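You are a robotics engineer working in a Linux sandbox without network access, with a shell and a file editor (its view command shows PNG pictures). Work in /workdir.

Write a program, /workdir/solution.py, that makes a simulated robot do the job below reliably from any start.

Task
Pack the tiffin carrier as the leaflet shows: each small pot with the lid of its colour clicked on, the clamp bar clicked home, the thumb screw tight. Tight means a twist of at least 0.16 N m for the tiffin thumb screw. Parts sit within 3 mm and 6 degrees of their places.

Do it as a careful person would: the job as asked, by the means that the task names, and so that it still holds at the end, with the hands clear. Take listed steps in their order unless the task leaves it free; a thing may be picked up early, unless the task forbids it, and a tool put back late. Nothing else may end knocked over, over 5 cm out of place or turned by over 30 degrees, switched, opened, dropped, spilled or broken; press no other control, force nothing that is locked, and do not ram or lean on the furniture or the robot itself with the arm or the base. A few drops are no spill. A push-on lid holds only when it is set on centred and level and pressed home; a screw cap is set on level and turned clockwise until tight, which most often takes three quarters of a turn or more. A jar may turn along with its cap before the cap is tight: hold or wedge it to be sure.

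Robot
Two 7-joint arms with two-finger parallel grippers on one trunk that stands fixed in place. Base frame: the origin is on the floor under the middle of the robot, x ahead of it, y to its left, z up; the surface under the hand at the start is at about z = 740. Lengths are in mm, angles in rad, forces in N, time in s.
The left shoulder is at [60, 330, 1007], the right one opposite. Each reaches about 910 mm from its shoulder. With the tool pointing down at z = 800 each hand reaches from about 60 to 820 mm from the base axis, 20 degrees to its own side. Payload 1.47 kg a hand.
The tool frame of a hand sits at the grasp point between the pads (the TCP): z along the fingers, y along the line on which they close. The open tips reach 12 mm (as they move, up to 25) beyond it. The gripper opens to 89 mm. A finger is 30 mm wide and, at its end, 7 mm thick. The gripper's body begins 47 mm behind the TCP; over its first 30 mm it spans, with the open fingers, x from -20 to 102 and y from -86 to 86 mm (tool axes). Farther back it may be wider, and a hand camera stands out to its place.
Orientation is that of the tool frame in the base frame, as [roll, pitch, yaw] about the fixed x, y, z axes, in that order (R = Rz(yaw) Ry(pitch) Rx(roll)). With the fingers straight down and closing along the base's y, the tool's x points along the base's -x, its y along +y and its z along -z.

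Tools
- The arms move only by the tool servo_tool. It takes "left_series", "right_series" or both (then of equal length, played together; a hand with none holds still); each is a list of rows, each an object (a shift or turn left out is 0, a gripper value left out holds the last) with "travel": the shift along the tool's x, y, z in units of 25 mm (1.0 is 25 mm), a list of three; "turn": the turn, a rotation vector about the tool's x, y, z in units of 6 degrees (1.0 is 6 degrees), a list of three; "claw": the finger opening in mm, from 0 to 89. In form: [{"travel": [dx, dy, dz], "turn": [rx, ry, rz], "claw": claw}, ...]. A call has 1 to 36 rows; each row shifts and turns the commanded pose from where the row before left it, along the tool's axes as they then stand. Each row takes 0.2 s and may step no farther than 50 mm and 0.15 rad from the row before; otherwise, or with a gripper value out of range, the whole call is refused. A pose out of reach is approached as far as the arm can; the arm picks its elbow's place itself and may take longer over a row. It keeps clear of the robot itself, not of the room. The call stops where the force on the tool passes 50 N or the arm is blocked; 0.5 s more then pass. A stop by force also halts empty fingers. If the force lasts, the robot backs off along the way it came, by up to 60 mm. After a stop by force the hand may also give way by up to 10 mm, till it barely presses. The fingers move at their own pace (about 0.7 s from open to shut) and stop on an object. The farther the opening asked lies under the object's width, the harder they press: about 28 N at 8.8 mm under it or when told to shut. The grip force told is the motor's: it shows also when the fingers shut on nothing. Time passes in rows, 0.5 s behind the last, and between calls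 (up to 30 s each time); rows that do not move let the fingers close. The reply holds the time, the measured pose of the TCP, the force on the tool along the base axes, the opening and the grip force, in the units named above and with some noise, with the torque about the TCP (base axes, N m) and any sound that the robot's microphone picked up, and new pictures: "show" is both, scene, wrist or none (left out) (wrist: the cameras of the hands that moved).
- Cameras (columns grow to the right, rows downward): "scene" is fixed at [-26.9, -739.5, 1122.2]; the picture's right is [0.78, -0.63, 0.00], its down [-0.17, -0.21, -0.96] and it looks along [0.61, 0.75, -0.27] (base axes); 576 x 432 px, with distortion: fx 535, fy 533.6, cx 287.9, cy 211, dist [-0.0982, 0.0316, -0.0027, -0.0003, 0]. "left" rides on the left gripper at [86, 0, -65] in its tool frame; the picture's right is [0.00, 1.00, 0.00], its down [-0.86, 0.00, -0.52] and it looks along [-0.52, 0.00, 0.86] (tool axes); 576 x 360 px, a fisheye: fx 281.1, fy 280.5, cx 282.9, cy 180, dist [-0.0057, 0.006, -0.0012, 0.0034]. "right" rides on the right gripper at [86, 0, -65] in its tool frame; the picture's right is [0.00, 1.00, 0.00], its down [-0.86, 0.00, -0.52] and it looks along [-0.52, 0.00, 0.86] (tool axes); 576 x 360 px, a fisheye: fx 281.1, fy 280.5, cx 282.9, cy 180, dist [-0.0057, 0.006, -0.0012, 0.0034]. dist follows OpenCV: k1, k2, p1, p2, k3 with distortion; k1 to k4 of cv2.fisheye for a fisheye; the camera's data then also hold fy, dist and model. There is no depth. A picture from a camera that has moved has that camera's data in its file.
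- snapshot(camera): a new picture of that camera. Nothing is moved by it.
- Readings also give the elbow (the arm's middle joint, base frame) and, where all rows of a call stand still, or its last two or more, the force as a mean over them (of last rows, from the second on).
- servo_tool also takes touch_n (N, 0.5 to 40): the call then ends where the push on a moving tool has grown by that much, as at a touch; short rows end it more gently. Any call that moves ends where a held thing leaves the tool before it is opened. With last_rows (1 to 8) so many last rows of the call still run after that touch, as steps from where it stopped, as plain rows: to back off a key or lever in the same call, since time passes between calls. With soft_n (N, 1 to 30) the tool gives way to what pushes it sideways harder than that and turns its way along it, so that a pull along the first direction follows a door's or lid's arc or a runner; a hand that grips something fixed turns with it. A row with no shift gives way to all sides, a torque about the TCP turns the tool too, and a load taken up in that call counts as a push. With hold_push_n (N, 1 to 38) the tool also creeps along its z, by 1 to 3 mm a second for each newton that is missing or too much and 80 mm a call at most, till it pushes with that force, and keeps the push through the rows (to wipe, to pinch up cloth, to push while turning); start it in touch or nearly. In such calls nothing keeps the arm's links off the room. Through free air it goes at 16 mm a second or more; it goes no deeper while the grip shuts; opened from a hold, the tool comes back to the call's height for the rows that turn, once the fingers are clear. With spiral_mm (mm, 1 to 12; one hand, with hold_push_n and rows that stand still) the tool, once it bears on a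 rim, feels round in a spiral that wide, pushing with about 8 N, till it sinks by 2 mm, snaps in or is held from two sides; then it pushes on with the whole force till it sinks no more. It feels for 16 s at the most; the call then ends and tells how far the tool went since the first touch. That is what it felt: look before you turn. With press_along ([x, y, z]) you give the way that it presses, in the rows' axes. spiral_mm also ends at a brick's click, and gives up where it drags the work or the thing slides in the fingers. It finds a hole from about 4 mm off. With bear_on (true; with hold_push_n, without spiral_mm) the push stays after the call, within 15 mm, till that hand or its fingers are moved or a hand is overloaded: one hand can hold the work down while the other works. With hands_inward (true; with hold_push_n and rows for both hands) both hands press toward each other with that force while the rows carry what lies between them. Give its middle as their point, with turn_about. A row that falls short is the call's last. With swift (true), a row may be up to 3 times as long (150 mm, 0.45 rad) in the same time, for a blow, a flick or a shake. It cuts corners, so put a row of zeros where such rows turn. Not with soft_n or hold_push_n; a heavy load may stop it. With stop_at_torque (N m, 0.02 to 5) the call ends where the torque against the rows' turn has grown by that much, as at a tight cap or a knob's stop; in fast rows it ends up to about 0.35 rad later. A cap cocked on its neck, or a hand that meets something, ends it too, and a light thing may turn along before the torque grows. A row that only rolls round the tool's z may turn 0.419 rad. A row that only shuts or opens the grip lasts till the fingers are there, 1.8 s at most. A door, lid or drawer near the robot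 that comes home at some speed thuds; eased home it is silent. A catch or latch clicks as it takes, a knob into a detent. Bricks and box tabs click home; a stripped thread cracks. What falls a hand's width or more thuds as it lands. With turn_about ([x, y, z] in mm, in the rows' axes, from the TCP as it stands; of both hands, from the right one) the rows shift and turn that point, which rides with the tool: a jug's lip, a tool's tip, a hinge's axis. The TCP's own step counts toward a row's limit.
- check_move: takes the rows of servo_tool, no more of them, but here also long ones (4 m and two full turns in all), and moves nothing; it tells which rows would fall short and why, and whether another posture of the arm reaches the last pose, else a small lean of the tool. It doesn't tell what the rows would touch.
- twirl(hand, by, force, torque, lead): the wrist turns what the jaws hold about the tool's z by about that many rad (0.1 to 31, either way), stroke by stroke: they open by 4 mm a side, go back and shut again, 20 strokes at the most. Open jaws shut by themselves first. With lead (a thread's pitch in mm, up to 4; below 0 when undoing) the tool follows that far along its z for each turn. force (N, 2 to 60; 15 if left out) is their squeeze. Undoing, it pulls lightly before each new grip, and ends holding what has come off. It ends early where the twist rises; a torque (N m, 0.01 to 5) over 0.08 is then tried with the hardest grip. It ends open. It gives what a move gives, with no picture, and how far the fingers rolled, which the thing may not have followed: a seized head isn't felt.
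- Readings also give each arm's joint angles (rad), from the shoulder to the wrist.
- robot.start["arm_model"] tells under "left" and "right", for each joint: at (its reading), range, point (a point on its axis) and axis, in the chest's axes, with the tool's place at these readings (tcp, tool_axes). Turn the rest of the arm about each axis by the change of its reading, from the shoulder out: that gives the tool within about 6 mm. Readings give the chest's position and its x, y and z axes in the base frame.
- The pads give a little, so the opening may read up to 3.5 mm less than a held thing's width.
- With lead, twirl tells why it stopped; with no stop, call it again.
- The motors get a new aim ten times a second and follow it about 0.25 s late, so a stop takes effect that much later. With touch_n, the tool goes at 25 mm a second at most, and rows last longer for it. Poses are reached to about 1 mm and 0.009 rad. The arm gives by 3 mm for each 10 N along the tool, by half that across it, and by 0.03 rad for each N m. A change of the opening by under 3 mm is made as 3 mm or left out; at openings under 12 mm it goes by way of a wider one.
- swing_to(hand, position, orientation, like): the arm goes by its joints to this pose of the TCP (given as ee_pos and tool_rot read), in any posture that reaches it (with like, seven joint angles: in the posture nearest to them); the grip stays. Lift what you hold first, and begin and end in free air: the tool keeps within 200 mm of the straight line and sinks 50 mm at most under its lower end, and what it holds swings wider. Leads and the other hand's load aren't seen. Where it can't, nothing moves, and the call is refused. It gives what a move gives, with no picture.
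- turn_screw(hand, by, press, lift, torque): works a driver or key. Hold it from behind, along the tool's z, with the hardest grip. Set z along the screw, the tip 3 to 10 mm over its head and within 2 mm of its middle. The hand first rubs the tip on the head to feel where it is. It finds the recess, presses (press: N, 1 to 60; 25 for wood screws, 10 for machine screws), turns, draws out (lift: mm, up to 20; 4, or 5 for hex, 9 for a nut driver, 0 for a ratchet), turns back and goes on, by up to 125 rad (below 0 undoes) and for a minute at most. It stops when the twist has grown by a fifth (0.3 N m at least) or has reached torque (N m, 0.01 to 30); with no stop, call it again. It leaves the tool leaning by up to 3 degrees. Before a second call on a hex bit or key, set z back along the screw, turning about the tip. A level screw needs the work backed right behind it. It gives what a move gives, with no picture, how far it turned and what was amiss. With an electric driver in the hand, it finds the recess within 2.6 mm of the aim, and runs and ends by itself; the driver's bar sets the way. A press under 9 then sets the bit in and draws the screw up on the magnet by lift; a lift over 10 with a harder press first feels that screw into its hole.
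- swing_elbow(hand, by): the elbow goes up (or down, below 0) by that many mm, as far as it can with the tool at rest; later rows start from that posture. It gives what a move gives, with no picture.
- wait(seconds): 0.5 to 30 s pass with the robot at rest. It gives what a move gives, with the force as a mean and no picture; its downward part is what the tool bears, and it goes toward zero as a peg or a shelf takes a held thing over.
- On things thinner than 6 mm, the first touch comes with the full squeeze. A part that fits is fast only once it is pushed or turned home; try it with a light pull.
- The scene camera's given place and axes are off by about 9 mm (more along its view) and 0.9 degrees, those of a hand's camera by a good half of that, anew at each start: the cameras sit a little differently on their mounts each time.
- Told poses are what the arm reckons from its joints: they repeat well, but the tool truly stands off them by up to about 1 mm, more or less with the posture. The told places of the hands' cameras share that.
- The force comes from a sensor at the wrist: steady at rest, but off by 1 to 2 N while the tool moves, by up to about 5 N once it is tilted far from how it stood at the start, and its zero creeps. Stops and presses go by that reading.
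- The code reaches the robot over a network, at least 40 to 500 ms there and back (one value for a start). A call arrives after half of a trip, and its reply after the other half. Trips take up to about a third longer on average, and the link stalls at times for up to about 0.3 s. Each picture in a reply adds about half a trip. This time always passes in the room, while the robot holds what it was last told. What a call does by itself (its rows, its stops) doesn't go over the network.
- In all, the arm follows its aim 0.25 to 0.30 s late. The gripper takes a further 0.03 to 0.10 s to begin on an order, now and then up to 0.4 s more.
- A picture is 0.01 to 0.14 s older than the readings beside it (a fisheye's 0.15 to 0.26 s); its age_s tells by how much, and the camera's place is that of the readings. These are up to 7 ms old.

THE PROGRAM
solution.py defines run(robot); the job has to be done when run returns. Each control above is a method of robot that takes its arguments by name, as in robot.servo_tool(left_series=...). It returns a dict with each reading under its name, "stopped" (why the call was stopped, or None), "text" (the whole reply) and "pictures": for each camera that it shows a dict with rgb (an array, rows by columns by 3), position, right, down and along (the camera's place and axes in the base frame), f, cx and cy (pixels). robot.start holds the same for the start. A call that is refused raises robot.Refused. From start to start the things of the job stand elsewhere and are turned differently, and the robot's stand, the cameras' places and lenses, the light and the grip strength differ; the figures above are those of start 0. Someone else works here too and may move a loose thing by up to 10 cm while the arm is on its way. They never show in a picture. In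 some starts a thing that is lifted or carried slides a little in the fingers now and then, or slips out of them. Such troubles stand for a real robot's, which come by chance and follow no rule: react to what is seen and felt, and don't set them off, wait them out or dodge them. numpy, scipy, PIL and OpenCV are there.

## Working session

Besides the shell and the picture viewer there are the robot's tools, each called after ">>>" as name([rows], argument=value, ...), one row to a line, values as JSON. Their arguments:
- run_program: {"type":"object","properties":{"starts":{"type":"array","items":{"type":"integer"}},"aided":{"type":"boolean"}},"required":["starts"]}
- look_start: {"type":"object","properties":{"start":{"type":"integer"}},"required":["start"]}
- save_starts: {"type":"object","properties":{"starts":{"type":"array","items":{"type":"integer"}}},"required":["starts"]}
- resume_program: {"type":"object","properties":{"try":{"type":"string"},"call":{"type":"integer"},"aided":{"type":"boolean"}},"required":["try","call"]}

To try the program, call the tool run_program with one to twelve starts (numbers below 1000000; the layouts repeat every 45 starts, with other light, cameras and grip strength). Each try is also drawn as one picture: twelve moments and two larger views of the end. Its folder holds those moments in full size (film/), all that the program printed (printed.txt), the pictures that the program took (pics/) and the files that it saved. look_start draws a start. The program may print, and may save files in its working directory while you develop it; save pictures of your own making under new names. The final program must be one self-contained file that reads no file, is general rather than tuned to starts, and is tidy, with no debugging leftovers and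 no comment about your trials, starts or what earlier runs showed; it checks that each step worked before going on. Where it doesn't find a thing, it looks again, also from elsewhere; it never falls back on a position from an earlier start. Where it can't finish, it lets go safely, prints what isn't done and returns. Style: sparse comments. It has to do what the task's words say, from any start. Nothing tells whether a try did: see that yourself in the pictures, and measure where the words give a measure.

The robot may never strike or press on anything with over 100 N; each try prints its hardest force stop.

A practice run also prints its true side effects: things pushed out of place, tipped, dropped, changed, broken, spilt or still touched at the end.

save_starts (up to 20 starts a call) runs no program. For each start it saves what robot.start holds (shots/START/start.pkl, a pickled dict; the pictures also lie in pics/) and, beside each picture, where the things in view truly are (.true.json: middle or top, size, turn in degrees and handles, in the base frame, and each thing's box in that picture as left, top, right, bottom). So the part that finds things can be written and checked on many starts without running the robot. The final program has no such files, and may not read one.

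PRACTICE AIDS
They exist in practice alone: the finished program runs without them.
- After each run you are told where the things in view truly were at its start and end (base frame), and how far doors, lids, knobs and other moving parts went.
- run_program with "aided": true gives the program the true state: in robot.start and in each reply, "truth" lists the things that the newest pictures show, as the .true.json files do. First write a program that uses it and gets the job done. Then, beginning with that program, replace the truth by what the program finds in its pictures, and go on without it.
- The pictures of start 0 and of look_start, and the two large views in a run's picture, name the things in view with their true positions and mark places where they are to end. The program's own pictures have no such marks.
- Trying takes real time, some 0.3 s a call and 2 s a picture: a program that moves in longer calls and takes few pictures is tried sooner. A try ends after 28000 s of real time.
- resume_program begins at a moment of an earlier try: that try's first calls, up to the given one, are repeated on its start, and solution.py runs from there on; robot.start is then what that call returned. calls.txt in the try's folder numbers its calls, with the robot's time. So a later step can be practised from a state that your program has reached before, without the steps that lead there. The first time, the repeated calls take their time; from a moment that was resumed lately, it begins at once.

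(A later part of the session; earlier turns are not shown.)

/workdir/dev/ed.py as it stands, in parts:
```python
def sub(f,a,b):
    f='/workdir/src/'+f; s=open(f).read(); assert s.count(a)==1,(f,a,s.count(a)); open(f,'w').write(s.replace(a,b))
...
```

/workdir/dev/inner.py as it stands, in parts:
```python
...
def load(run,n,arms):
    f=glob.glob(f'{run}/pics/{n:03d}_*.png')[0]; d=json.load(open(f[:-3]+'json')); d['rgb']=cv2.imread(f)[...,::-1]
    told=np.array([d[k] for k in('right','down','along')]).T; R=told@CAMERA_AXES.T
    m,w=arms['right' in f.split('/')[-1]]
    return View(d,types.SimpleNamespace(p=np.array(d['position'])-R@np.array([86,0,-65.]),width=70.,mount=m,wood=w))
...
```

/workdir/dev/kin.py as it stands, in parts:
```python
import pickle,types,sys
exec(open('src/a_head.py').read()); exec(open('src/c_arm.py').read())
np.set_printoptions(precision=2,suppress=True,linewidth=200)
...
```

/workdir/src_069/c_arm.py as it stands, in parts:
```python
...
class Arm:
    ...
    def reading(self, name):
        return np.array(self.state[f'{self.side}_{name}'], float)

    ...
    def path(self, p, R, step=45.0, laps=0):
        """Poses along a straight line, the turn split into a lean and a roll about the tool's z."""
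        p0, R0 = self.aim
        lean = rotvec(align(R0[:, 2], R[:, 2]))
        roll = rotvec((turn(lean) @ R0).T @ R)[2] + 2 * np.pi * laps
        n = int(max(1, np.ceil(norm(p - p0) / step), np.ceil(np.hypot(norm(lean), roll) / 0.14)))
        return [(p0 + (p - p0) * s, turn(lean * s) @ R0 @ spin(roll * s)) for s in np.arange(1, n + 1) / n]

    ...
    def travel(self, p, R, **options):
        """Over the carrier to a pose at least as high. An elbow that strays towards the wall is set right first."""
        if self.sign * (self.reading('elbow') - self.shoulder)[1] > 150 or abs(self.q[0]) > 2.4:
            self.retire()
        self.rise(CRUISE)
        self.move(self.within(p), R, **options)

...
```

```bash
cd /workdir && cat src/a_head.py src/b_dims.py src/h_scene.py; grep -n "def hand_points" -A22 src/*.py
```

```text
"""Packs the tiffin carrier in the order of its leaflet. Lengths in mm, angles in rad, base frame."""
import copy
from collections import namedtuple
from functools import lru_cache
from itertools import product

import cv2
import numpy as np
from scipy.spatial.transform import Rotation

rad, norm = np.radians, np.linalg.norm
UP = np.array([0.0, 0.0, 1.0])
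DOWN = np.diag([-1.0, 1.0, -1.0])


class Trouble(Exception):
    """A step has gone wrong; it may be tried again."""


def turn(vector):
    return cv2.Rodrigues(np.asarray(vector, float))[0]


def rotvec(R):
    return Rotation.from_matrix(R).as_rotvec()


def spin(angle):
    return turn(UP * angle)


def heading(angle):
    return np.array([np.cos(angle), np.sin(angle), 0.0])


def bearing(v):
    return np.arctan2(v[1], v[0])


def wrap(angle, period=2 * np.pi):
    return (angle + period / 2) % period - period / 2


def unit(v):
    return v / norm(v)


def at(p, z):
    return np.array([p[0], p[1], z], float)


def down(yaw):
    """Fingers down, the camera looking towards this bearing."""
    return spin(yaw) @ DOWN


def yaw_of(R):
    return bearing(R[:, 1]) - np.pi / 2


def align(a, b):
    """The smallest turn that takes direction a to direction b."""
    axis = np.cross(a, b)
    return turn(axis / max(norm(axis), 1e-9) * np.arctan2(norm(axis), a @ b))


def angle_between(R, other):
    return norm(rotvec(R.T @ other))


def tip_depth(opening):
    """How far the finger tips reach beyond the TCP."""
    return float(np.interp(opening, [0, 20, 34, 42, 60, 75, 89], [24.4, 25.1, 24.6, 23.8, 21.0, 17.3, 12.2]))


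BOARD, TABLE, OVERHEAD, CRUISE = 752.0, 740.0, 988.0, 1010.0
TIN_RADIUS, TIN_WALL, TIN_HEIGHT, TIN_PITCH, TIN_FLOOR, LUG_TOP = 57.3, 56.2, 45.0, 40.0, 5.0, 38.3
MEETING = np.array([400.0, -90.0, 1090.0])
BASE_HEIGHT, FRAME_HEIGHT = 6.3, 209.0
COMPARTMENT, CAP_SEAT, BAR_SEAT = 33.0, 16.0, 197.0
SCREW_ON_BAR, SCREW_LOOSE, SCREW_TIGHT = 43.5, 34.5, 27.0
# In the frame's axes: the board's middle and half size. In the board's: the screw's holder and the bar's rests.
BOARD_MIDDLE, BOARD_HALF = np.array([0.0, -50.0, 0.0]), np.array([430.0, 165.0])
FIXTURES = [(385, -60, 22, 15), (305, 85, 12, 22), (385, 85, 12, 22)]


# ---------------------------------------------------------------- the scene

MOUNT_SPREAD = np.array([0.01, 0.01, 0.01, 5, 5, 5, 0.01])


def facing(views, p, radius, least=0.3):
    """The views that best show what lies around a place."""
    ring = p + arc(radius, 10, 'step', spacing=radius / 3)[0][None]
    weights = np.array([view.read(view.clear, ring)[1].mean() for view in views])
    return [views[k] for k in np.argsort(-weights)[:8] if weights[k] > least]


def sighting(view, thing, p, R):
    """A fit in one view alone that bears with a camera not yet calibrated."""
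    points = ground(at(p, BOARD), thing.radius + 34)
    cue = thing.cue([view], points) * (norm(points - at(p, BOARD), axis=-1) < 30)
    return thing.fit([view], points[np.unravel_index(cue.argmax(), cue.shape)], R, 'xy', (6, 3, 2))


def calibrate(arm, views, things, rough):
    """Adjusts the camera's mount till all its views agree on where the things are."""
    views = [view for view in views if view.arm is arm]
    for first in (rough, False, False):
        seen = []
        for thing in things:
            p, R = thing.p, thing.R
            fits = [sighting(view, thing, p, R) if first else thing.fit([view], p, R, 'xy', (4, 2))
                    for view in facing(views, p, thing.radius)]
            marks = [mark for fit in fits for mark in fit.marks
                     if fit.score > 0.45 and fit.count > 30 and (first or norm(fit.p - p) < 6)]
            if len(marks) > 1:
                seen.append((thing, marks))
        if not seen:
            return

        def misfit(x):
            arm.mount, errors = x[:7] * MOUNT_SPREAD, []
            for (thing, marks), (dx, dy, yaw, growth) in zip(seen, x[7:].reshape(-1, 4)):
                axes = spin(yaw / 100) @ thing.R * (1 + growth / 100 * (1 - UP))
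                errors.append(residuals(marks, axes, thing.p + [dx, dy, 0]))
            return np.concatenate(errors)

        x = np.r_[arm.mount / MOUNT_SPREAD, np.zeros(4 * len(seen))]
        for scale in (4, 1.5) if first else (0.7,):
            x = adjust(misfit, x, scale, np.r_[np.ones(7), np.tile([1e-3, 1e-3, 0.1, 1], len(seen))])
        arm.mount = x[:7] * MOUNT_SPREAD
        for (thing, _), (dx, dy, yaw, _) in zip(seen, x[7:].reshape(-1, 4)):
            thing.p, thing.R = thing.p + [dx, dy, 0], spin(yaw / 100) @ thing.R


@lru_cache
def hand_points(opening):
    """Points on the hand's outline in the tool frame."""
    half, tip = opening / 2, tip_depth(opening)
    link = np.interp(opening, [0, 26, 45, 89], [56, 63, 72, 87])
    boxes = [(-15, 15, half, half + 7, tip - 40, tip), (-4, 4, half, half + 12, tip - 40, tip - 8),
             (-10, 10, half, half + 32, tip - 52, tip - 38), (-8, 8, 0, link, -68, -42), (-25, 25, 0, 52, -80, -47),
             (-36, 36, 0, 52, -140, -80), (-56, -35, 0, 17, -120, -80), (30, 110, 0, 17, -100, -62),
             (-38, 38, 0, 38, -190, -140), (-45, 45, 0, 45, -290, -220)]
    points = []
    for k, box in enumerate(boxes):
        axes = [np.linspace(a, b, int((b - a) / (8 if k < 2 else 18)) + 2) for a, b in np.reshape(box, (3, 2))]
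        points.append(np.stack(np.meshgrid(*axes), -1).reshape(-1, 3))
    return np.vstack(points + [part * [1, -1, 1] for part in points])


class Scene:
    def __init__(self):
        self.frame, self.board = Frame('frame'), None
        self.tins = [Tin('rice tin', 27), Tin('dal tin', 21, 'yellow'), Tin('egg curry tin', 23, 'red'),
                     Tin('divided tin', 19)]
        self.pots = [Pot('pickle pot', 'red'), Pot('chutney pot', 'green')]
        self.caps = [Cap('pickle pot lid', 'red'), Cap('chutney pot lid', 'green')]
        self.laddoos = [Laddoo('first laddoo', 'orange'), Laddoo('second laddoo', 'orange')]
        self.lid, self.bar, self.screw = Lid('lid'), Bar('clamp bar'), Screw('thumb screw', 'yellow')
        self.loose = self.tins + self.pots + self.caps + self.laddoos + [self.lid, self.bar, self.screw]
        self.packed = []

    @property
    def top(self):
        """The uppermost round part of the carrier."""
        return ([self.frame] + [thing for thing in self.packed if isinstance(thing, (Tin, Lid))])[-1]

    @property
    def level(self):
        return self.top.p[2] + (TIN_HEIGHT if isinstance(self.top, Tin) else 7)

    def pack(self, thing):
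        if thing in self.loose:
            self.loose.remove(thing)
            self.packed.append(thing)

    def lose(self, thing):
        if thing in self.loose:
            thing.p = None

    def carries(self, thing):
        """Whether a thing was last in or over the carrier."""
        return thing.p is not None and norm((thing.p - self.frame.p)[:2]) < 60

    def find_frame(self, views):
        points, best = ground([500, 70, BOARD], (320, 500)), (0.5, None)
        for peak in peaks(self.frame.cue(views, points), points, 80, 12, 0.12):
            for yaw in rad([-90, -102, -78]):
                fits = [sighting(view, self.frame, points[peak], spin(yaw)) for view in facing(views, points[peak], 58)]
                score = sum(fit.score * fit.count for fit in fits) / (sum(fit.count for fit in fits) + 60)
                if score > best[0]:
                    best = score, max(fits, key=lambda fit: fit.score * fit.count)
        if best[1]:
            self.frame.take(best[1])
        return best[1] is not None

    def measure_board(self, views):
        self.board = Fit(views, board_shape, self.frame.p + self.frame.R @ BOARD_MIDDLE, self.frame.R, 'xyc', (8, 4, 2))
        self.screw.holder = self.board.p + self.board.R @ FIXTURES[0][:3]
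        wood = self.board.p + ground(np.zeros(3), BOARD_HALF - 20)[::6, ::6] @ self.board.R.T
        for arm in {view.arm for view in views}:
            tints, weights = zip(*(view.read(view.tint, wood) for view in views if view.arm is arm))
            arm.wood = np.median(np.array(tints)[np.array(weights) > 0.3], 0)

    def inside(self, p):
        """How far within the board's edge a place lies."""
        return (BOARD_HALF - np.abs((p - self.board.p) @ self.board.R)[..., :2]).min(-1)

    def inward(self, p, margin):
        """The shift that brings a place this far within the board's edge."""
        local, limit = ((p - self.board.p) @ self.board.R)[:2], BOARD_HALF - margin
        return self.board.R[:, :2] @ (np.clip(local, -limit, limit) - local)

    def top_blocks(self):
        """The divided tin or the lid in detail, with what it bears."""
        borne = [block for thing in self.packed[self.packed.index(self.top) + 1:] for block in thing.blocks()]
        return borne + (self.top.blocks() if self.top is self.lid else self.top.hollow())

    def blocks(self, but=(), fixtures=True):
        frame = self.frame
        blocks = [(*frame.p[:2], self.level + 20 * (self.top is self.lid), 60)]
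        if any(thing.small and self.carries(thing) for thing in but):
            blocks = self.top_blocks()
        for end in (-1, 1):
            blocks += [(*(frame.p + frame.R @ [end * 63, 0, FRAME_HEIGHT]), 9),
                       (*at(frame.p + frame.R[:, 0] * end * 63, self.level), 15)]
        if fixtures:
            blocks += [(*(self.board.p + self.board.R @ [x, y, z]), radius) for x, y, z, radius in FIXTURES]
        for thing in self.loose:
            if thing.p is not None and thing not in but:
                blocks += thing.blocks()
        return np.array(blocks)

    def clearance(self, points, blocks):
        """How much room these points have. The wall beyond the tins and the leaflet behind the board count too."""
        out = np.hypot(points[:, :1] - blocks[:, 0], points[:, 1:2] - blocks[:, 1]) - blocks[:, 3]
        x, y, z = ((points - self.board.p) @ self.board.R).T
        things = np.maximum(out, points[:, 2:] - blocks[:, 2] + 3)
        board, table = np.maximum(-self.inside(points), z + 7), z + BOARD - TABLE + 7
        leaflet, wall = BOARD_HALF[1] + 42 + 0.55 * z - y, BOARD_HALF[0] + 155 + x
        return min(room.min() for room in (things, board, table, leaflet, wall))

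    def unpacked(self, view):
        """The view with the stack masked out."""
        levels = np.linspace(BOARD, self.level, 6)
        stack = np.vstack([at(self.frame.p, 0) + arc(60, z, 'step', spacing=15)[0] for z in levels])
        return view.without(stack) if self.packed else view

    def rate(self, thing, views, fits):
        for fit in fits:
            fit.score *= thing.likeness(views, fit)
        return fits

    def candidates(self, thing, views, middle, half, count):
        """Fits of a thing around a place, away from the things already known."""
        points = ground(at(middle, BOARD), np.add(half, thing.radius))
        points[self.inside(points) < 0, 2] = TABLE
        cue, fits = thing.cue(views, points) * (np.abs(points - middle)[..., :2] <= half).all(-1), []
        for x, y, _, radius in self.blocks([thing], False):
            cue[np.hypot(points[..., 0] - x, points[..., 1] - y) < radius + (25 if thing.radius > 50 else 4)] = 0
        for peak in peaks(cue, points, min(1.6 * thing.radius, 80), count, 0.15):
            seen = facing(views, points[peak], thing.radius)
            if seen:
                fits += self.rate(thing, seen, thing.guesses(seen, points[peak], float(self.inside(points[peak]))))
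        return fits

    def search(self, things, views, middle, half, least=0.38, count=6):
        """Looks for things afresh; the surest match of each size is settled first. Gives those not found."""
        missing = list(things)
        for kinds in ((Tin, Lid), (Pot, Cap, Laddoo, Screw), Bar):
            offers = [(fit, thing) for thing in things if isinstance(thing, kinds)
                      for fit in self.candidates(thing, views, middle, half, count)]
            for fit, thing in sorted(offers, key=lambda offer: -offer[0].score):
                taken = any(norm((other.p - fit.p)[:2]) < 0.7 * (other.radius + thing.radius)
                            for other in things if isinstance(other, kinds) and other not in missing)
                if thing in missing and fit.score > least and not taken:
                    thing.take(fit)
                    missing.remove(thing)
        return missing

    def still_there(self, thing, view, wary=True):
        fit = thing.fit([view], thing.p, thing.R)
        return fit.score * (thing.likeness([view], fit) if wary else 1) > 0.38 and norm(fit.p - thing.p) < 6

    def refine(self, thing, views):
        inside = float(self.inside(thing.p))
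        views = sorted(views, key=lambda view: norm(view.eye - thing.p))[:2 if inside > 15 else 4]
        poses = [(thing.p, thing.R)] + [thing.overturned(thing.p, thing.R)] * (thing.turnable and not thing.lying)
        fits = [thing.fit(views, *pose, reaches=reaches) for pose in poses for reaches in ((8, 4, 2.5, 2), (3, 2))]
        if inside < 15 or thing.lying or isinstance(thing, Tin):
            fits += thing.guesses(views, at(thing.p, BOARD if inside > 0 else TABLE), inside)
        thing.take(surest(self.rate(thing, views, fits)))

    def review(self, view, but):
        """Follows up the things that are no longer where they were."""
        for thing in self.loose:
            if thing is not but and thing.p is not None and facing([view], thing.p, thing.radius, 0.65):
                if not self.still_there(thing, view):
                    p, R = thing.p, thing.R
                    self.search([thing], [view], p, 120, 0.55, 3)
                    if norm(thing.p - p) < 15:
                        thing.p, thing.R = p, R

    def find_in_frame(self, thing, views, level, free):
        """Fits of a tin or the lid at about this level: as if it lay flat, and as it may lie."""
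        points, offers = ground(at(thing.p, level), 130), []
        rims = peaks(edge_maps(views, points, [thing.ring])[0], points, 30, 2, 0.3)
        for p in [at(thing.p, level)] + [points[peak] for peak in rims]:
            flat, afresh = (thing.fit(views, p, R, reaches=(6, 3, 2))
                            for R in (align(thing.R[:, 2], UP) @ thing.R, None))
            flat = surest([flat, afresh.doubted()])
            fit = thing.fit(views, flat.p, flat.R, free, (3, 2, 2) if flat.score > 0.4 else (16, 8, 4, 2))
            if fit.score > 0.35 and fit.p[2] > level - 8 and norm((fit.p - self.frame.p)[:2]) < 90:
                offers.append((flat, fit))
        if not offers:
            self.lose(thing)
            raise Trouble(f'the {thing.name} is not seen in the frame')
        return max(offers, key=lambda offer: offer[1].score)

    def find_on_top(self, thing, views):
        """Looks for a small part in the divided tin or on the lid: resting on the floor, or leaning anyhow."""
        points, fits = ground(self.top.p + UP * TIN_FLOOR, 44), []
        tilts = [(tilt, yaw) for tilt in rad([45, 90, 135]) for yaw in YAWS[::4] if 'a' in thing.loose]
        for peak in peaks(thing.cue(views, points), points, 20, 3, 0.15):
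            for tilt, yaw in [(0, 0)] + [(np.pi, 0)] * thing.turnable + tilts:
                R = spin(yaw) @ turn([0, tilt, 0])
                height = thing.radius * np.sin(tilt) + thing.height / 2 * abs(np.cos(tilt))
                p = points[peak] + UP * height - R[:, 2] * thing.height / 2
                fits.append(thing.fit(views, p, R, 'xyc', (14, 7, 3, 2)))
                fits += [thing.fit(views, p + UP * z, R, thing.loose, (14, 7, 3, 2)).doubted() for z in (0, 14)]
        blocks = np.array(self.top_blocks())
        for fit in fits:
            overlap = np.mean([view.overlap(thing.colour, thing.shape, fit.p, fit.R) for view in views])
            free = self.clearance((fit.p + fit.R[:, 2] * thing.height / 2)[None], blocks) > 2
            fit.score = free * (overlap + 0.4 * fit.score + 0.1 * thing.likeness(views, fit))
        found = any(fit.score > 0.75 for fit in fits)
        if found:
            thing.take(surest(fits))
        return found

    def follow_carrier(self, views):
        """Measures the carrier's top again; False if it has been moved."""
        top, ring = self.top, [self.top.ring]
        curves, free = (ring + dividers(), 'xyc') if top is self.tins[-1] else (ring, 'xy')
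        fit = Fit(views, lambda eye: curves, top.p, top.R, free, (5, 3, 2))
        if fit.count < 45 or fit.score > 0.4 and norm(fit.p - top.p) < 4:
            if fit.count > 80 and top is not self.frame:
                top.p, top.R = fit.p, fit.R if fit.count > 250 else top.R
            return True
        points = ground(top.p, 170)
        for peak in peaks(edge_maps(views, points, ring)[0], points, 30, 3, 0.25):
            found = Fit(views, lambda eye: ring, points[peak])
            if found.score > max(0.55, fit.score + 0.15):
                shift = found.p - top.p
                self.move_carrier(shift, np.eye(3))
                self.measure_frame(views)
                return norm(shift) < 4
        return True

    def move_carrier(self, shift, R):
        middle = self.frame.p
        for thing in [thing for thing in [self.frame] + self.packed + self.loose if self.carries(thing)]:
            thing.p, thing.R = middle + shift + R @ (thing.p - middle), R @ thing.R

    def measure_frame(self, views, spread=0):
        """Fits the uprights, which may have been turned about the carrier's middle and shifted by the spread."""
        frame, shape = self.frame, frame_shape(self.level - BOARD if self.packed else 0)
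        fits = [Fit(views, shape, p, spin(yaw) @ frame.R, 'xyc', (6, 3, 2))
                for p in ground(frame.p, spread)[::4, ::4].reshape(-1, 3) for yaw in rad(np.arange(-88, 92, 4))]
        moved = [fit.doubted() for fit in fits if angle_between(fit.R, frame.R) > 0.05 or norm(fit.p - frame.p) > 5]
        fits = [fit for fit in fits
                if fit.score > 0.45 and fit.count > 40 and norm((fit.p - self.top.p)[:2]) < 4 + 1.5 * spread]
        if fits:
            fit = surest(fits)
            if fit in moved:
                self.move_carrier(fit.p - frame.p, fit.R @ frame.R.T)
            frame.take(fit)
src/h_scene.py:54:def hand_points(opening):
src/h_scene.py-55-    """Points on the hand's outline in the tool frame."""
src/h_scene.py-56-    half, tip = opening / 2, tip_depth(opening)
src/h_scene.py-57-    link = np.interp(opening, [0, 26, 45, 89], [56, 63, 72, 87])
src/h_scene.py-58-    boxes = [(-15, 15, half, half + 7, tip - 40, tip), (-4, 4, half, half + 12, tip - 40, tip - 8),
src/h_scene.py-59-             (-10, 10, half, half + 32, tip - 52, tip - 38), (-8, 8, 0, link, -68, -42), (-25, 25, 0, 52, -80, -47),
src/h_scene.py-60-             (-36, 36, 0, 52, -140, -80), (-56, -35, 0, 17, -120, -80), (30, 110, 0, 17, -100, -62),
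src/h_scene.py-61-             (-38, 38, 0, 38, -190, -140), (-45, 45, 0, 45, -290, -220)]
src/h_scene.py-62-    points = []
src/h_scene.py-63-    for k, box in enumerate(boxes):
src/h_scene.py-64-        axes = [np.linspace(a, b, int((b - a) / (8 if k < 2 else 18)) + 2) for a, b in np.reshape(box, (3, 2))]
src/h_scene.py-65-        points.append(np.stack(np.meshgrid(*axes), -1).reshape(-1, 3))
src/h_scene.py-66-    return np.vstack(points + [part * [1, -1, 1] for part in points])
src/h_scene.py-67-
src/h_scene.py-68-
src/h_scene.py-69-class Scene:
src/h_scene.py-70-    def __init__(self):
src/h_scene.py-71-        self.frame, self.board = Frame('frame'), None
src/h_scene.py-72-        self.tins = [Tin('rice tin', 27), Tin('dal tin', 21, 'yellow'), Tin('egg curry tin', 23, 'red'),
src/h_scene.py-73-                     Tin('divided tin', 19)]
src/h_scene.py-74-        self.pots = [Pot('pickle pot', 'red'), Pot('chutney pot', 'green')]
src/h_scene.py-75-        self.caps = [Cap('pickle pot lid', 'red'), Cap('chutney pot lid', 'green')]
src/h_scene.py-76-        self.laddoos = [Laddoo('first laddoo', 'orange'), Laddoo('second laddoo', 'orange')]
```

```bash
cd /workdir && python3 - <<'E'
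import pickle, numpy as np
s=pickle.load(open('runs/069_start76/states.pkl','rb'))
print(type(s), len(s)); 
k=list(s)[0] if isinstance(s,dict) else 0
print(s[k] if not isinstance(s[k],dict) else list(s[k].keys()))
E
sed -n 1,80p dev/mk.py; ls dev
```

```text
<class 'dict'> 7
(1, 48, {'things': {'frame': (array([500.23945684,  -9.80596568, 752.        ]), array([[-3.58898645e-05,  9.99999999e-01,  0.00000000e+00],
       [-9.99999999e-01, -3.58898645e-05,  0.00000000e+00],
       [ 0.00000000e+00,  0.00000000e+00,  1.00000000e+00]])), 'rice tin': (array([557.91725733, 154.35274102, 752.        ]), array([[-0.9879904 , -0.15451525,  0.        ],
       [ 0.15451525, -0.9879904 ,  0.        ],
       [ 0.        ,  0.        ,  1.        ]])), 'dal tin': (array([594.85896189, 373.94525002, 752.        ]), array([[ 0.84479515, -0.53508986,  0.        ],
       [ 0.53508986,  0.84479515,  0.        ],
       [ 0.        ,  0.        ,  1.        ]])), 'egg curry tin': (array([337.4085714 , 402.19661457, 752.        ]), array([[ 0.23532465, -0.97191682,  0.        ],
       [ 0.97191682,  0.23532465,  0.        ],
       [ 0.        ,  0.        ,  1.        ]])), 'divided tin': (array([370.08241339, 165.20318008, 752.        ]), array([[ 0.00273921, -0.99999625,  0.        ],
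       [ 0.99999625,  0.00273921,  0.        ],
       [ 0.        ,  0.        ,  1.        ]])), 'pickle pot': (array([ 384.2518914 , -263.16943561,  752.        ]), array([[ 9.99999899e-01, -4.49872562e-04,  0.00000000e+00],
       [ 4.49872562e-04,  9.99999899e-01,  0.00000000e+00],
       [ 0.00000000e+00,  0.00000000e+00,  1.00000000e+00]])), 'chutney pot': (array([ 299.48444806, -392.23056441,  752.        ]), array([[ 9.99999792e-01, -6.45659537e-04,  0.00000000e+00],
       [ 6.45659537e-04,  9.99999792e-01,  0.00000000e+00],
       [ 0.00000000e+00,  0.00000000e+00,  1.00000000e+00]])), 'pickle pot lid': (array([ 486.14033109, -122.86708454,  752.        ]), array([[ 9.99999997e-01,  7.82210098e-05,  0.00000000e+00],
       [-7.82210098e-05,  9.99999997e-01,  0.00000000e+00],
       [ 0.00000000e+00,  0.00000000e+00,  1.00000000e+00]])), 'chutney pot lid': (array([ 294.05098145, -137.63671474,  752.        ]), array([[ 9.99999867e-01, -5.15419927e-04,  0.00000000e+00],
       [ 5.15419927e-04,  9.99999867e-01,  0.00000000e+00],
       [ 0.00000000e+00,  0.00000000e+00,  1.00000000e+00]])), 'first laddoo': (array([ 288.5195438 , -273.97560605,  752.        ]), array([[1., 0., 0.],
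       [0., 1., 0.],
       [0., 0., 1.]])), 'second laddoo': (array([ 415.05355613, -160.1658957 ,  752.        ]), array([[ 9.99999999e-01,  4.14345332e-05,  0.00000000e+00],
       [-4.14345332e-05,  9.99999999e-01,  0.00000000e+00],
       [ 0.00000000e+00,  0.00000000e+00,  1.00000000e+00]])), 'lid': (array([ 624.99521771, -258.1109362 ,  749.94809639]), array([[ 9.83386759e-01, -6.76017064e-04,  1.81521420e-01],
       [-3.68168830e-04,  9.99983581e-01,  5.71865468e-03],
       [-1.81522305e-01, -5.69047981e-03,  9.83370363e-01]])), 'clamp bar': (array([ 535.26050507, -355.24271622,  762.        ]), array([[ 7.61466203e-04, -9.99999710e-01,  0.00000000e+00],
       [ 9.99999710e-01,  7.61466203e-04,  0.00000000e+00],
       [ 0.00000000e+00,  0.00000000e+00,  1.00000000e+00]])), 'thumb screw': (array([ 355.4682522 , -177.74800689,  766.8       ]), array([[ 4.76889802e-01, -5.29639782e-01, -7.01468330e-01],
       [-4.69373929e-01,  5.21292560e-01, -7.12700626e-01],
       [ 7.43144825e-01,  6.69130606e-01,  6.12323400e-17]]))}, 'packed': [], 'board': (array([450.57041505, -10.07719482, 752.        ]), array([[ 3.33796118e-05,  9.99999999e-01,  0.00000000e+00],
       [-9.99999999e-01,  3.33796118e-05,  0.00000000e+00],
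       [ 0.00000000e+00,  0.00000000e+00,  1.00000000e+00]])), 'arms': [(array([ 8.71180368e-03,  2.04506821e-03, -3.10982614e-03,  2.26200203e+00,
        1.79302474e+00,  1.31112260e+00, -3.67206811e-04]), array([0.26916996, 0.3625822 ], dtype=float32)), (array([ 2.78119044e-03,  4.10508572e-03,  1.60011258e-03, -6.35926202e+00,
        1.92087714e+00,  7.27617359e-01, -4.13317405e-03]), array([0.30580783, 0.3967597 ], dtype=float32))], 'arm': 'left'})
import sys,glob,pickle,base64,py_compile
# usage: mk.py final | mk.py [last] [run step]
src=''.join(open(f).read() for f in sorted(glob.glob('/workdir/src/*.py')))
a=sys.argv[1:]
if a!=['final']:
    res=None
    if len(a)>1:
        st=pickle.load(open(glob.glob(f'/workdir/runs/{a[1]}*')[0]+'/states.pkl','rb'))[int(a[2])]
        res=base64.b64encode(pickle.dumps(st)).decode(); print('resume at call',st[1])
    src+=f'\nRESUME={res!r}\nLAST={a[0] if a else 99}\n'+open('/workdir/dev/dbg.py').read()
import os
if os.environ.get('EXP'): src+=open('/workdir/dev/exp.py').read()
open('/workdir/solution.py','w').write(src); py_compile.compile('/workdir/solution.py',doraise=True)
a.png
b.png
base.py
bias.py
c.png
cal_0.pkl
cal_10.pkl
cal_12.pkl
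cal_13.pkl
cal_14.pkl
cal_15.pkl
cal_18.pkl
cal_19.pkl
cal_2.pkl
cal_3.pkl
cal_4.pkl
cal_6.pkl
cal_7.pkl
cal_8.pkl
col1.py
crop28.py
cut.sh
d.png
dbg.py
det1.py
det2.py
det3.py
det4.py
det5.py
det6.py
divided.pkl
dv0.py
dv1.py
dv2.py
ed.py
elb.py
ev.sh
exp.py
exp_old.py
final_055.py
final_061.py
final_064.py
fl.py
fl2.py
fy.py
geo1.py
geo2.py
geo3.py
geo4.py
geo5.py
held.pkl
hs.py
inner.py
inv0.py
inv1.pkl
inv1.py
inv2.py
inv3.py
kf.py
kin.py
last_in.py
leaf.py
leaf2.py
lg.py
lg.sh
li.txt
lp.py
mk.py
mk.sh
mount1.pkl
mv.py
mvd.py
off.py
pf.py
pick.py
plot.py
pp.py
ps.py
reach.py
sheet.py
sheet0.png
sheet1.png
show.py
sl.py
slips.py
sum.py
t1.py
t10.py
t11.py
t12.py
t13.py
t2.py
t28.py
t29.pkl
t29.py
t3.py
t30.py
t31.py
t4.py
t5.py
t6.py
t7.py
t8.py
t9.py
tab.py
tab2.py
tab3.py
th0.py
th0.txt
th1.py
th2.py
th3.py
th4.py
th5.py
th6.py
top.pkl
top1.py
top2.py
top3.py
tr.py
ty0.py
ty1.py
ty2.py
u1.py
u2.py
u3.py
u4.py
u5.py
v1.py
w1.py
w2.py
y1.py
yw.py
yw2.py
```

```bash
cd /workdir && cat dev/elb.py; sed -n 1,70p dev/dbg.py; sed -n 108,128p runs/069_start76/calls.txt | cut -c1-260; sed -n 150,236p runs/069_start76/log.txt | grep "  c[0-9]" | cut -c1-130
```

```text
import sys,re,glob
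import numpy as np
for run in sorted(glob.glob('runs/'+sys.argv[1]+'*')):
    D={'l':[],'r':[]}; step=0; reach=[]
    for l in open(run+'/log.txt'):
        if l.startswith('STEP'): step=int(l.split()[1])
        m=re.match(r'  c(\d+) ([lr]) .* p \[(.*?)\] yaw (-?\d+) lean (\d+).* E(-?\d+),(-?\d+),(-?\d+)',l)
        if m:
            D[m[2]].append([int(m[1]),step,*map(float,m[3].split()),int(m[4]),int(m[5]),int(m[6]),int(m[7]),int(m[8])])
            if 'out of reach' in l and 'swing' not in l: reach.append(f'{m[2]}{m[1]}/{step}')
    print(run[5:],'reach:',' '.join(reach[:14]))
    for s,sg in (('l',1),('r',-1)):
        A=np.array(D[s]); A=A[A[:,1]<13]
        k=np.argmax(A[:,8]*sg); j=np.argmin(A[:,9])
        print('  ',s,'outmost',A[k].round().astype(int).tolist(),'lowest',A[j].round().astype(int).tolist())


# ======== dev wrapper
import pickle, base64, time, traceback
np.set_printoptions(precision=1, suppress=True, linewidth=220)
SHOTS=[]; TRUTH={}; LOG=open('log.txt','w'); NCALL=[0]
def log(*a): print(*a,file=LOG); LOG.flush()
def both(*a): print(*a); log(*a)
_call=Arm.call
def call(self,control,**args):
    r=_call(self,control,**args); NCALL[0]+=1
    seen=set()
    for t in r.get('truth') or []:
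        if t['name'] not in seen: TRUTH[t['name']]=[]
        seen.add(t['name']); TRUTH[t['name']].append(t)
    n=len(args.get(self.side+'_series',[]))
    extra=[l[:110] for l in r['text'].split('\n') if not l.startswith(('left_','right_','chest','clock','stopped','stops so','picture')) and 'joints allow' not in l and l.strip()]
    log(f"  c{NCALL[0]} {self.side[0]} {control[:5]} n{n}",{k:v for k,v in args.items() if 'series' not in k and k!='hand'} or '','p',self.p,'yaw %.0f lean %.0f'%(np.degrees(wrap(yaw_of(self.R))),np.degrees(np.arccos(np.clip(-self.R[2,2],-1,1)))),'F',self.force,'T%.2f'%self.reading('torque')[2],'w',self.width,self.reading('grasp_force'),'q7 %.1f'%self.q[6],'E%d,%d,%d'%tuple(self.reading('elbow')),(r['stopped'] or '')[:90],extra or '')
    if control=='twirl': log('     TEXT',r['text'].split('right_elbow' if self.side=='right' else 'left_elbow')[-1].replace('\n',' | ')[-200:])
    if args.get('show'):
        pic=dict(r['pictures'][self.side])
        SHOTS.append(dict(tag=f'c{NCALL[0]}',side=self.side,pic=pic,p=self.p,R=self.R,w=self.width,truth=r.get('truth'),mount=self.mount.copy(),wood=self.wood))
        log('  shot',len(SHOTS)-1)
    return r
Arm.call=call
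NAME={'lid':'tiffin lid','clamp bar':'tiffin clamp bar','thumb screw':'tiffin thumb screw','frame':'tiffin frame','first laddoo':'laddoo','second laddoo':'laddoo'}
def err(t,p=None,R=None):
    p=t.p if p is None else p; R=t.R if R is None else R
    if p is None: return 'MISSING'
    c=p+R[:,2]*{Screw:-12,Bar:8,Frame:104}.get(type(t),t.height/2)
    tilt=np.degrees(np.arccos(np.clip(R[2,2],-1,1)))
    ts=TRUTH.get(NAME.get(t.name,t.name))
    if not ts: return f'{p} tilt {tilt:.0f}'
    x=min(ts,key=lambda x:norm((x['centre']-c)[:2]))
    dy=wrap(np.degrees(bearing(R[:,0]))-x['yaw'],180) if isinstance(t,(Tin,Bar,Frame)) else 0
    return f"{p} err {c-x['centre']} dyaw {dy:.1f} tilt {tilt:.0f}/{x['tilt']}"
def wrapm(cls,name,after):
    f=getattr(cls,name)
    def g(self,*a,**k):
        r=f(self,*a,**k); after(self,r,*a,**k); return r
    setattr(cls,name,g)
wrapm(Thing,'take',lambda s,r,fit:log('    take',s.name,err(s),'sc %.2f n %d'%(fit.score,fit.count)))
wrapm(Hold,'measure',lambda s,r,v:log('    hold',s.thing.name,s.p,'ax',np.degrees(s.R[:2,2]),err(s.thing,*s.pose)))
wrapm(Job,'choose_grasp',lambda s,r,arm,t,f:log('     grasp',t.name,(g:=r[0]).p,'yaw %.0f lean %.0f'%(np.degrees(wrap(yaw_of(g.R))),np.degrees(np.arcsin(g.R[2,0]))),g.direct,g.width,'room %.1f'%r[1]))
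wrapm(Scene,'still_there',lambda s,r,t,*v:r or log('    NOT THERE',t.name,err(t)))
wrapm(Scene,'search',lambda s,r,ts,*a,**k:log('    search',[t.name for t in ts] if len(ts)<3 else 'all','missing',[t.name for t in r]))
wrapm(Scene,'follow_carrier',lambda s,r,v:log('    carrier',r,s.top.name,err(s.top)))
wrapm(Job,'nested',lambda s,r,t,*a:log('    nested',r,LASTFIT[0],err(t)))
wrapm(Job,'in_compartment',lambda s,r,t,sh,a:log('    compartment',r,t.p-s.compartment(a),err(t)))
LASTFIT=[None]
wrapm(Job,'lift',lambda s,r:log('    lifted',s.hold.thing.name,'by',s.hold.pose[0]-s.hold.thing.p,'inward',s.scene.inward(s.hold.thing.p,s.hold.thing.radius+40)[:2]))
wrapm(Job,'touch',lambda s,r,p,R,*a:log('    touch',p,'met %.1f'%r))
wrapm(Job,'find_inside',lambda s,r,t,*a:isinstance(t,Cap) and log('    capoff',t.name,(t.p-s.compartment(0 if 'pickle' in t.name else np.pi))[:2]))
wrapm(Job,'lower',lambda s,r,p,*a:log('    lower',r,'want',p,'got',s.hold.pose[0]))
for nm in ('hunt','set_aside'):
    def mk(nm,f):
        def g(self,*a): both('  !!',nm,*[getattr(x,'name','') for x in a]); return f(self,*a)
        return g
    setattr(Job,nm,mk(nm,getattr(Job,nm)))
_init=Trouble.__init__
Trouble.__init__=lambda s,*a:(both('  !! TROUBLE',NCALL[0],str(a[0])[:100]),_init(s,*a))[1]
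def dump(job):
    b=job.scene.board
    if b is not None: b.marks=[]
    return dict(scene={k:v for k,v in job.scene.__dict__.items()},arms=[(a.mount,a.wood) for a in job.arms],arm=job.arm and job.arm.side)
def plain(job):
    s=job.scene; allt=[s.frame]+s.tins+s.pots+s.caps+s.laddoos+[s.lid,s.bar,s.screw]
    return dict(things={t.name:(t.p,t.R) for t in allt},packed=[t.name for t in s.packed],board=(s.board.p,s.board.R),arms=[(a.mount,a.wood) for a in job.arms],arm=job.arm and job.arm.side)
def restore(job,d):
    s=job.scene; allt={t.name:t for t in [s.frame]+s.loose}
108 248.9 s servo_tool
109 251.5 s servo_tool
110 253.5 s servo_tool
111 256.7 s servo_tool
112 257.5 s servo_tool
113 260.0 s servo_tool
114 263.0 s servo_tool
115 270.6 s servo_tool
116 274.1 s servo_tool
117 275.1 s servo_tool
118 277.9 s servo_tool
119 282.4 s servo_tool
120 283.2 s servo_tool
121 285.4 s servo_tool
122 286.2 s servo_tool
123 290.1 s servo_tool
124 291.3 s servo_tool
125 295.6 s swing_to
126 298.7 s servo_tool
127 299.4 s servo_tool
128 300.8 s servo_tool
  c72 l servo n1 {'show': 'wrist'} p [ 460.3  -11.1 1009.6] yaw -180 lean 0 F [ 0.2  0.3 -0.3] T0.01 w 70.1 0.1 q7 0.8 E157,287,12
  c73 l servo n10  p [ 564.   421.9 1012.9] yaw -148 lean 0 F [-0.2  0.   0. ] T0.00 w 20.0 0.0 q7 0.4 E144,351,1292  
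  c74 l servo n1 {'show': 'wrist'} p [ 563.2  421.3 1011.8] yaw -148 lean 0 F [-0.1 -0.1 -0.2] T0.00 w 20.0 0.1 q7 0.4 E143,350,12
  c75 l servo n3  p [564.1 421.1 894.7] yaw -148 lean 0 F [0.2 0.1 0.6] T0.01 w 20.0 0.1 q7 0.4 E170,365,1281  
  c76 l servo n1 {'show': 'wrist'} p [564.2 420.7 893.3] yaw -148 lean 0 F [ 0.   0.3 -0.4] T0.01 w 20.0 0.0 q7 0.4 E170,365,1281 
  c77 l servo n2  p [564.3 421.7 836.7] yaw -148 lean 0 F [-0.1 -0.1  0.1] T0.01 w 20.0 0.1 q7 0.5 E192,375,1269  
  c78 l servo n1 {'show': 'wrist'} p [564.  421.6 836.9] yaw -148 lean 0 F [-0.1  0.  -0.1] T0.00 w 20.0 0.1 q7 0.5 E193,375,1270 
  c79 l servo n3 {'touch_n': 8} p [564.2 420.7 822.4] yaw -148 lean 0 F [-0.2  0.  -0.2] T0.00 w 20.0 0.0 q7 0.5 E199,376,1266  
  c80 l servo n8 {'touch_n': 5} p [564.3 420.9 798.6] yaw -148 lean 0 F [ 0.   0.1 -0.2] T0.01 w 20.0 0.1 q7 0.5 E211,381,1258  
  c81 l servo n1  p [564.3 420.8 798.7] yaw -148 lean 0 F [ 0.1  0.1 -0.2] T0.01 w 20.0 0.1 q7 0.5 E211,381,1258  
  c82 l servo n1  p [564.4 421.8 798.9] yaw -147 lean 0 F [ 0.1  0.1 -0.2] T0.00 w 20.0 0.0 q7 0.5 E211,381,1258  
  c83 l servo n1  p [564.4 421.7 798.8] yaw -148 lean 0 F [ 0.   0.1 -0.2] T0.00 w 20.0 0.0 q7 0.5 E211,381,1258  
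  c84 l servo n1  p [564.2 421.6 799.8] yaw -147 lean 0 F [0.3 1.2 1.2] T0.01 w 5.6 27.5 q7 0.5 E210,381,1259  
  c85 l servo n10  p [485.5 368.5 854.9] yaw -148 lean 0 F [ 0.   0.2 -2.7] T0.00 w 5.6 27.6 q7 0.5 E120,338,1297  
  c86 l servo n7  p [ 485.   369.2 1037.4] yaw -148 lean 0 F [ 0.   0.2 -3.3] T0.01 w 5.6 26.5 q7 0.4 E63,317,1303  
  c87 l servo n13  p [ 444.1   -8.7 1038.5] yaw -91 lean 0 F [ 0.2  0.2 -3. ] T0.00 w 5.6 27.2 q7 2.4 E144,295,1290  
  c88 l servo n1 {'show': 'wrist'} p [ 444.    -8.2 1038.2] yaw -91 lean 0 F [ 0.1  0.3 -2.8] T0.00 w 5.6 27.5 q7 2.4 E144,295,129
  c89 l servo n9 {'touch_n': 4.5} p [ 444.2   -6.9 1012.1] yaw -91 lean 0 F [-0.3  0.1 -2.7] T0.01 w 5.6 27.9 q7 2.4 E146,296,1290
  c90 l servo n13 {'touch_n': 3.5} p [ 444.1   -6.8 1000.5] yaw -92 lean 1 F [-0.1  0.1 -2.6] T0.00 w 5.6 27.5 q7 2.4 E148,297,128
  c91 l servo n36 {'touch_n': 4.5} p [443.6  -6.8 892. ] yaw -92 lean 1 F [ 0.7 -0.2 -2.8] T0.04 w 5.6 27.6 q7 2.5 E186,298,1275  
  c92 l servo n13 {'touch_n': 4.5} p [443.5  -8.  855.5] yaw -92 lean 1 F [ 0.3  0.  -2.9] T0.03 w 5.6 26.9 q7 2.5 E204,295,1265  
  c93 l servo n23 {'touch_n': 3} p [443.3  -8.  846.2] yaw -92 lean 0 F [ 0.4  0.2 -1.6] T0.02 w 5.6 27.3 q7 2.5 E206,293,1262 sto
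  c94 l servo n1  p [443.4  -8.  846.2] yaw -92 lean 1 F [ 0.   0.2 -0.4] T0.00 w 16.0 0.0 q7 2.5 E208,293,1262  
  c95 l servo n14  p [ 444.1   -8.2 1010. ] yaw -92 lean 1 F [ 0.   0.2 -0.2] T0.00 w 16.0 0.1 q7 2.4 E149,294,1288  
  c96 l servo n19  p [ 479.6   24.4 1009.6] yaw 120 lean 0 F [-0.1  0.1 -0.6] T0.00 w 70.1 0.0 q7 -0.2 E186,332,1275  
  c97 l servo n1 {'show': 'wrist'} p [ 479.6   24.5 1009.5] yaw 120 lean 0 F [-0.1  0.1 -0.4] T0.00 w 70.1 0.0 q7 -0.2 E186,332,12
  c98 l servo n8  p [ 460.   -10.1 1009.3] yaw -180 lean 0 F [ 0.   0.4 -0.5] T0.00 w 70.1 0.1 q7 0.9 E173,305,1281  
  c99 l servo n1 {'show': 'wrist'} p [ 459.7  -10.1 1009. ] yaw -180 lean 0 F [-0.1  0.3 -0.3] T0.00 w 70.1 0.1 q7 0.9 E173,305,12
  c100 l servo n11  p [ 282.7  415.6 1010.4] yaw -104 lean 0 F [ 0.  -0.2 -0.5] T0.00 w 20.0 0.0 q7 0.8 E-83,197,1232  
  c101 l servo n1 {'show': 'wrist'} p [ 283.2  415.3 1010.5] yaw -104 lean 0 F [ 0.  -0.2 -0.4] T0.00 w 20.0 0.1 q7 0.8 E-83,197,1
  c102 l servo n3  p [282.2 415.1 897.2] yaw -104 lean 0 F [ 0.  -0.1 -0.2] T0.00 w 20.0 0.0 q7 0.8 E-74,209,1243  
  c103 l servo n1 {'show': 'wrist'} p [282.2 415.1 897.2] yaw -104 lean 0 F [-0.1  0.  -0.2] T0.00 w 20.0 0.2 q7 0.8 E-75,209,1243
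  c104 l servo n2  p [282.1 415.5 839.6] yaw -104 lean 0 F [ 0.   0.  -0.2] T0.01 w 20.0 0.0 q7 0.8 E-46,230,1267  
  c105 l servo n1 {'show': 'wrist'} p [282.3 415.3 840. ] yaw -104 lean 0 F [ 0.  -0.1 -0.3] T0.01 w 20.0 0.0 q7 0.8 E-47,229,1265
  c106 l servo n3 {'touch_n': 8} p [282.4 415.1 825.7] yaw -104 lean 0 F [ 0.1  0.  -0.3] T0.01 w 20.0 0.0 q7 0.8 E-35,237,1274  
  c107 l servo n9 {'touch_n': 5} p [282.7 415.3 801.4] yaw -104 lean 0 F [ 0.2 -0.1 -0.3] T0.00 w 20.0 0.0 q7 0.8 E-10,256,1286  
  c108 l servo n1  p [282.4 415.2 801.4] yaw -104 lean 0 F [ 0.2  0.6 -0.3] T0.06 w 5.6 27.5 q7 0.8 E-10,255,1286  
  c109 l servo n10  p [330.1 334.2 856.4] yaw -104 lean 0 F [ 0.1  0.  -3.1] T0.00 w 5.6 27.5 q7 1.0 E-41,242,1272  
  c110 l servo n7  p [ 330.   335.2 1038.6] yaw -104 lean 0 F [-0.1 -0.1 -3.2] T0.00 w 5.6 27.3 q7 1.0 E-80,225,1247  
```

```bash
cd /workdir && python3 - <<'E'
import glob,re,numpy as np
rows=[]
for f in sorted(glob.glob('runs/0[3-6]*/log.txt')):
    prev={}
    for l in open(f):
        m=re.match(r'\s+c(\d+) ([lr]) (\w+) n(\d+).* p \[\s*([-\d.]+)\s+([-\d.]+)\s+([-\d.]+)\s*\] yaw (-?\d+).* E(-?\d+),(-?\d+),(-?\d+)',l)
        if not m: continue
        c,a,k,n=m.group(1,2,3,4); p=np.array(m.group(5,6,7),float); E=np.array(m.group(9,10,11),float)
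        if a in prev and k=='servo':
            pp,pE,py=prev[a]
            s=1 if a=='l' else -1
            rows.append((f.split('/')[1],c,a,int(n),s*E[1],s*(E[1]-pE[1]),pp,p,py,int(m.group(8)),pE,E))
        prev[a]=(p,E,int(m.group(8)))
L=[r for r in rows if r[2]=='l']
print(len(L), len({r[0] for r in L}))
for r in sorted([r for r in L if r[5]>25],key=lambda r:-r[4])[:30]: print(r[0],r[1],r[3],r[4],r[5],r[6].round(),r[7].round(),r[8],r[9],r[10],r[11])
E
```

```text
20427 125
062_start34 131 7 626.0 41.0 [219. 297. 799.] [277. 297. 853.] 90 90 [-34. 585. 887.] [ 36. 626. 990.]
054_start112 423 12 614.0 177.0 [ 485.  147. 1060.] [ 543.  236. 1060.] 104 104 [ 174.  437. 1260.] [116. 614. 935.]
050_start101 136 9 606.0 219.0 [238. 259. 830.] [238. 260. 806.] 93 93 [-135.  387. 1225.] [  -4.  606. 1098.]
034_start11 128 9 601.0 220.0 [239. 259. 830.] [238. 260. 805.] 93 93 [-135.  381. 1224.] [  -6.  601. 1111.]
066_start87 242 13 597.0 90.0 [ 401.  -89. 1090.] [ 400.   32. 1090.] 91 91 [ 294.  507. 1059.] [ 191.  597. 1011.]
063_start124 126 2 581.0 192.0 [216. 296. 892.] [216. 296. 835.] 90 90 [-202.  389. 1136.] [ -98.  581. 1037.]
069_start79 126 2 579.0 191.0 [216. 296. 892.] [216. 295. 835.] 90 90 [-199.  388. 1139.] [ -98.  579. 1042.]
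063_start79 134 2 576.0 186.0 [217. 296. 893.] [216. 295. 836.] 90 90 [-199.  390. 1141.] [-100.  576. 1050.]
062_start34 123 2 575.0 198.0 [217. 298. 892.] [217. 297. 835.] 91 90 [-204.  377. 1137.] [-104.  575. 1045.]
068_start79 123 2 572.0 180.0 [217. 296. 893.] [216. 295. 836.] 90 90 [-199.  392. 1138.] [-106.  572. 1054.]
031_start4 138 8 533.0 278.0 [ 509.   90. 1010.] [ 341.  400. 1060.] 180 -180 [ 119.  255. 1289.] [ -45.  533. 1196.]
069_start76 123 12 520.0 303.0 [ 460.  -10. 1010.] [ 325.  152. 1010.] -180 96 [  99.  217. 1278.] [ 110.  520. 1229.]
066_start87 234 12 506.0 227.0 [ 399.  -91. 1090.] [ 401.  -89. 1090.] 90 90 [ 207.  279. 1261.] [ 293.  506. 1057.]
045_start56 130 8 500.0 117.0 [237. 259. 830.] [237. 260. 805.] 93 93 [-139.  383. 1222.] [ -64.  500. 1217.]
066_start87 596 12 492.0 104.0 [ 399.  -90. 1090.] [ 397.   29. 1089.] 90 90 [ 127.  388. 1291.] [  87.  492. 1253.]
031_start4 115 12 490.0 217.0 [ 510.   90. 1010.] [ 364.  266. 1010.] -180 90 [ 127.  273. 1292.] [1.000e+00 4.900e+02 1.251e+03]
031_start4 125 7 490.0 49.0 [364. 266. 830.] [ 364.  266. 1026.] 89 89 [  50.  441. 1283.] [1.000e+00 4.900e+02 1.251e+03]
066_start87 572 8 472.0 90.0 [ 500.  189. 1011.] [ 480.  226. 1010.] 180 120 [ 119.  382. 1294.] [ 131.  472. 1258.]
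060_start157 419 24 466.0 66.0 [ 549.  190. 1010.] [ 651.  639. 1012.] 88 -84 [ 177.  400. 1271.] [ 273.  466. 1164.]
049_start22 498 24 464.0 66.0 [ 550.  190. 1010.] [ 652.  636. 1010.] 91 -81 [ 177.  398. 1271.] [ 276.  464. 1161.]
031_start4 5 12 458.0 138.0 [ 540.  280. 1060.] [ 450.  300. 1060.] -180 90 [ 114.  320. 1299.] [  56.  458. 1275.]
050_start105 212 18 448.0 121.0 [ 345.  374. 1030.] [ 344.  392. 1030.] -101 122 [ -78.  327. 1269.] [ -77.  448. 1242.]
050_start105 260 17 447.0 121.0 [ 345.  374. 1030.] [ 344.  392. 1030.] -101 122 [ -79.  326. 1270.] [ -76.  447. 1244.]
050_start105 308 18 447.0 122.0 [ 345.  374. 1030.] [ 344.  392. 1030.] -101 122 [ -78.  325. 1270.] [ -77.  447. 1244.]
050_start105 164 18 446.0 117.0 [ 345.  373. 1031.] [ 345.  392. 1031.] -101 122 [ -80.  329. 1270.] [ -76.  446. 1243.]
069_start78 123 13 445.0 133.0 [ 410.   90. 1010.] [ 249.  243. 1010.] -180 83 [  50.  312. 1304.] [-125.  445. 1210.]
054_start149 123 12 444.0 155.0 [ 410.   -9. 1010.] [ 217.  146. 1009.] 180 91 [ 107.  289. 1298.] [ -89.  444. 1238.]
063_start78 128 13 444.0 133.0 [ 411.   90. 1010.] [ 250.  243. 1010.] -180 83 [  48.  311. 1304.] [-124.  444. 1211.]
060_start194 121 12 442.0 154.0 [ 410.  -10. 1010.] [ 218.  146. 1010.] 180 90 [ 108.  288. 1298.] [ -90.  442. 1239.]
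054_start112 422 11 437.0 86.0 [ 426.   59. 1060.] [ 485.  147. 1060.] -170 104 [ 117.  351. 1298.] [ 174.  437. 1260.]
```

```bash
cd /workdir && python3 - <<'E'
import sys; sys.path.insert(0,'dev')
from ed import *
sub('c_arm.py','''        """Over the carrier to a pose at least as high. An elbow that strays towards the wall is set right first."""
        if self.sign * (self.reading('elbow') - self.shoulder)[1] > 150 or abs(self.q[0]) > 2.4:
''','''        """Over the carrier to a pose at least as high. An elbow that might swing to the wall is set right first."""
        outward = self.sign * (self.reading('elbow') - self.shoulder)[1]
        if outward > 150 or self.side == 'left' and outward < -80 or abs(self.q[0]) > 2.4:
''')
E
python3 dev/mk.py final && cp solution.py dev/final_070.py && awk 'length>120' solution.py | wc -l; grep -n "pickle\.\|open(\|staged\|truth" solution.py
```

```text
0
```

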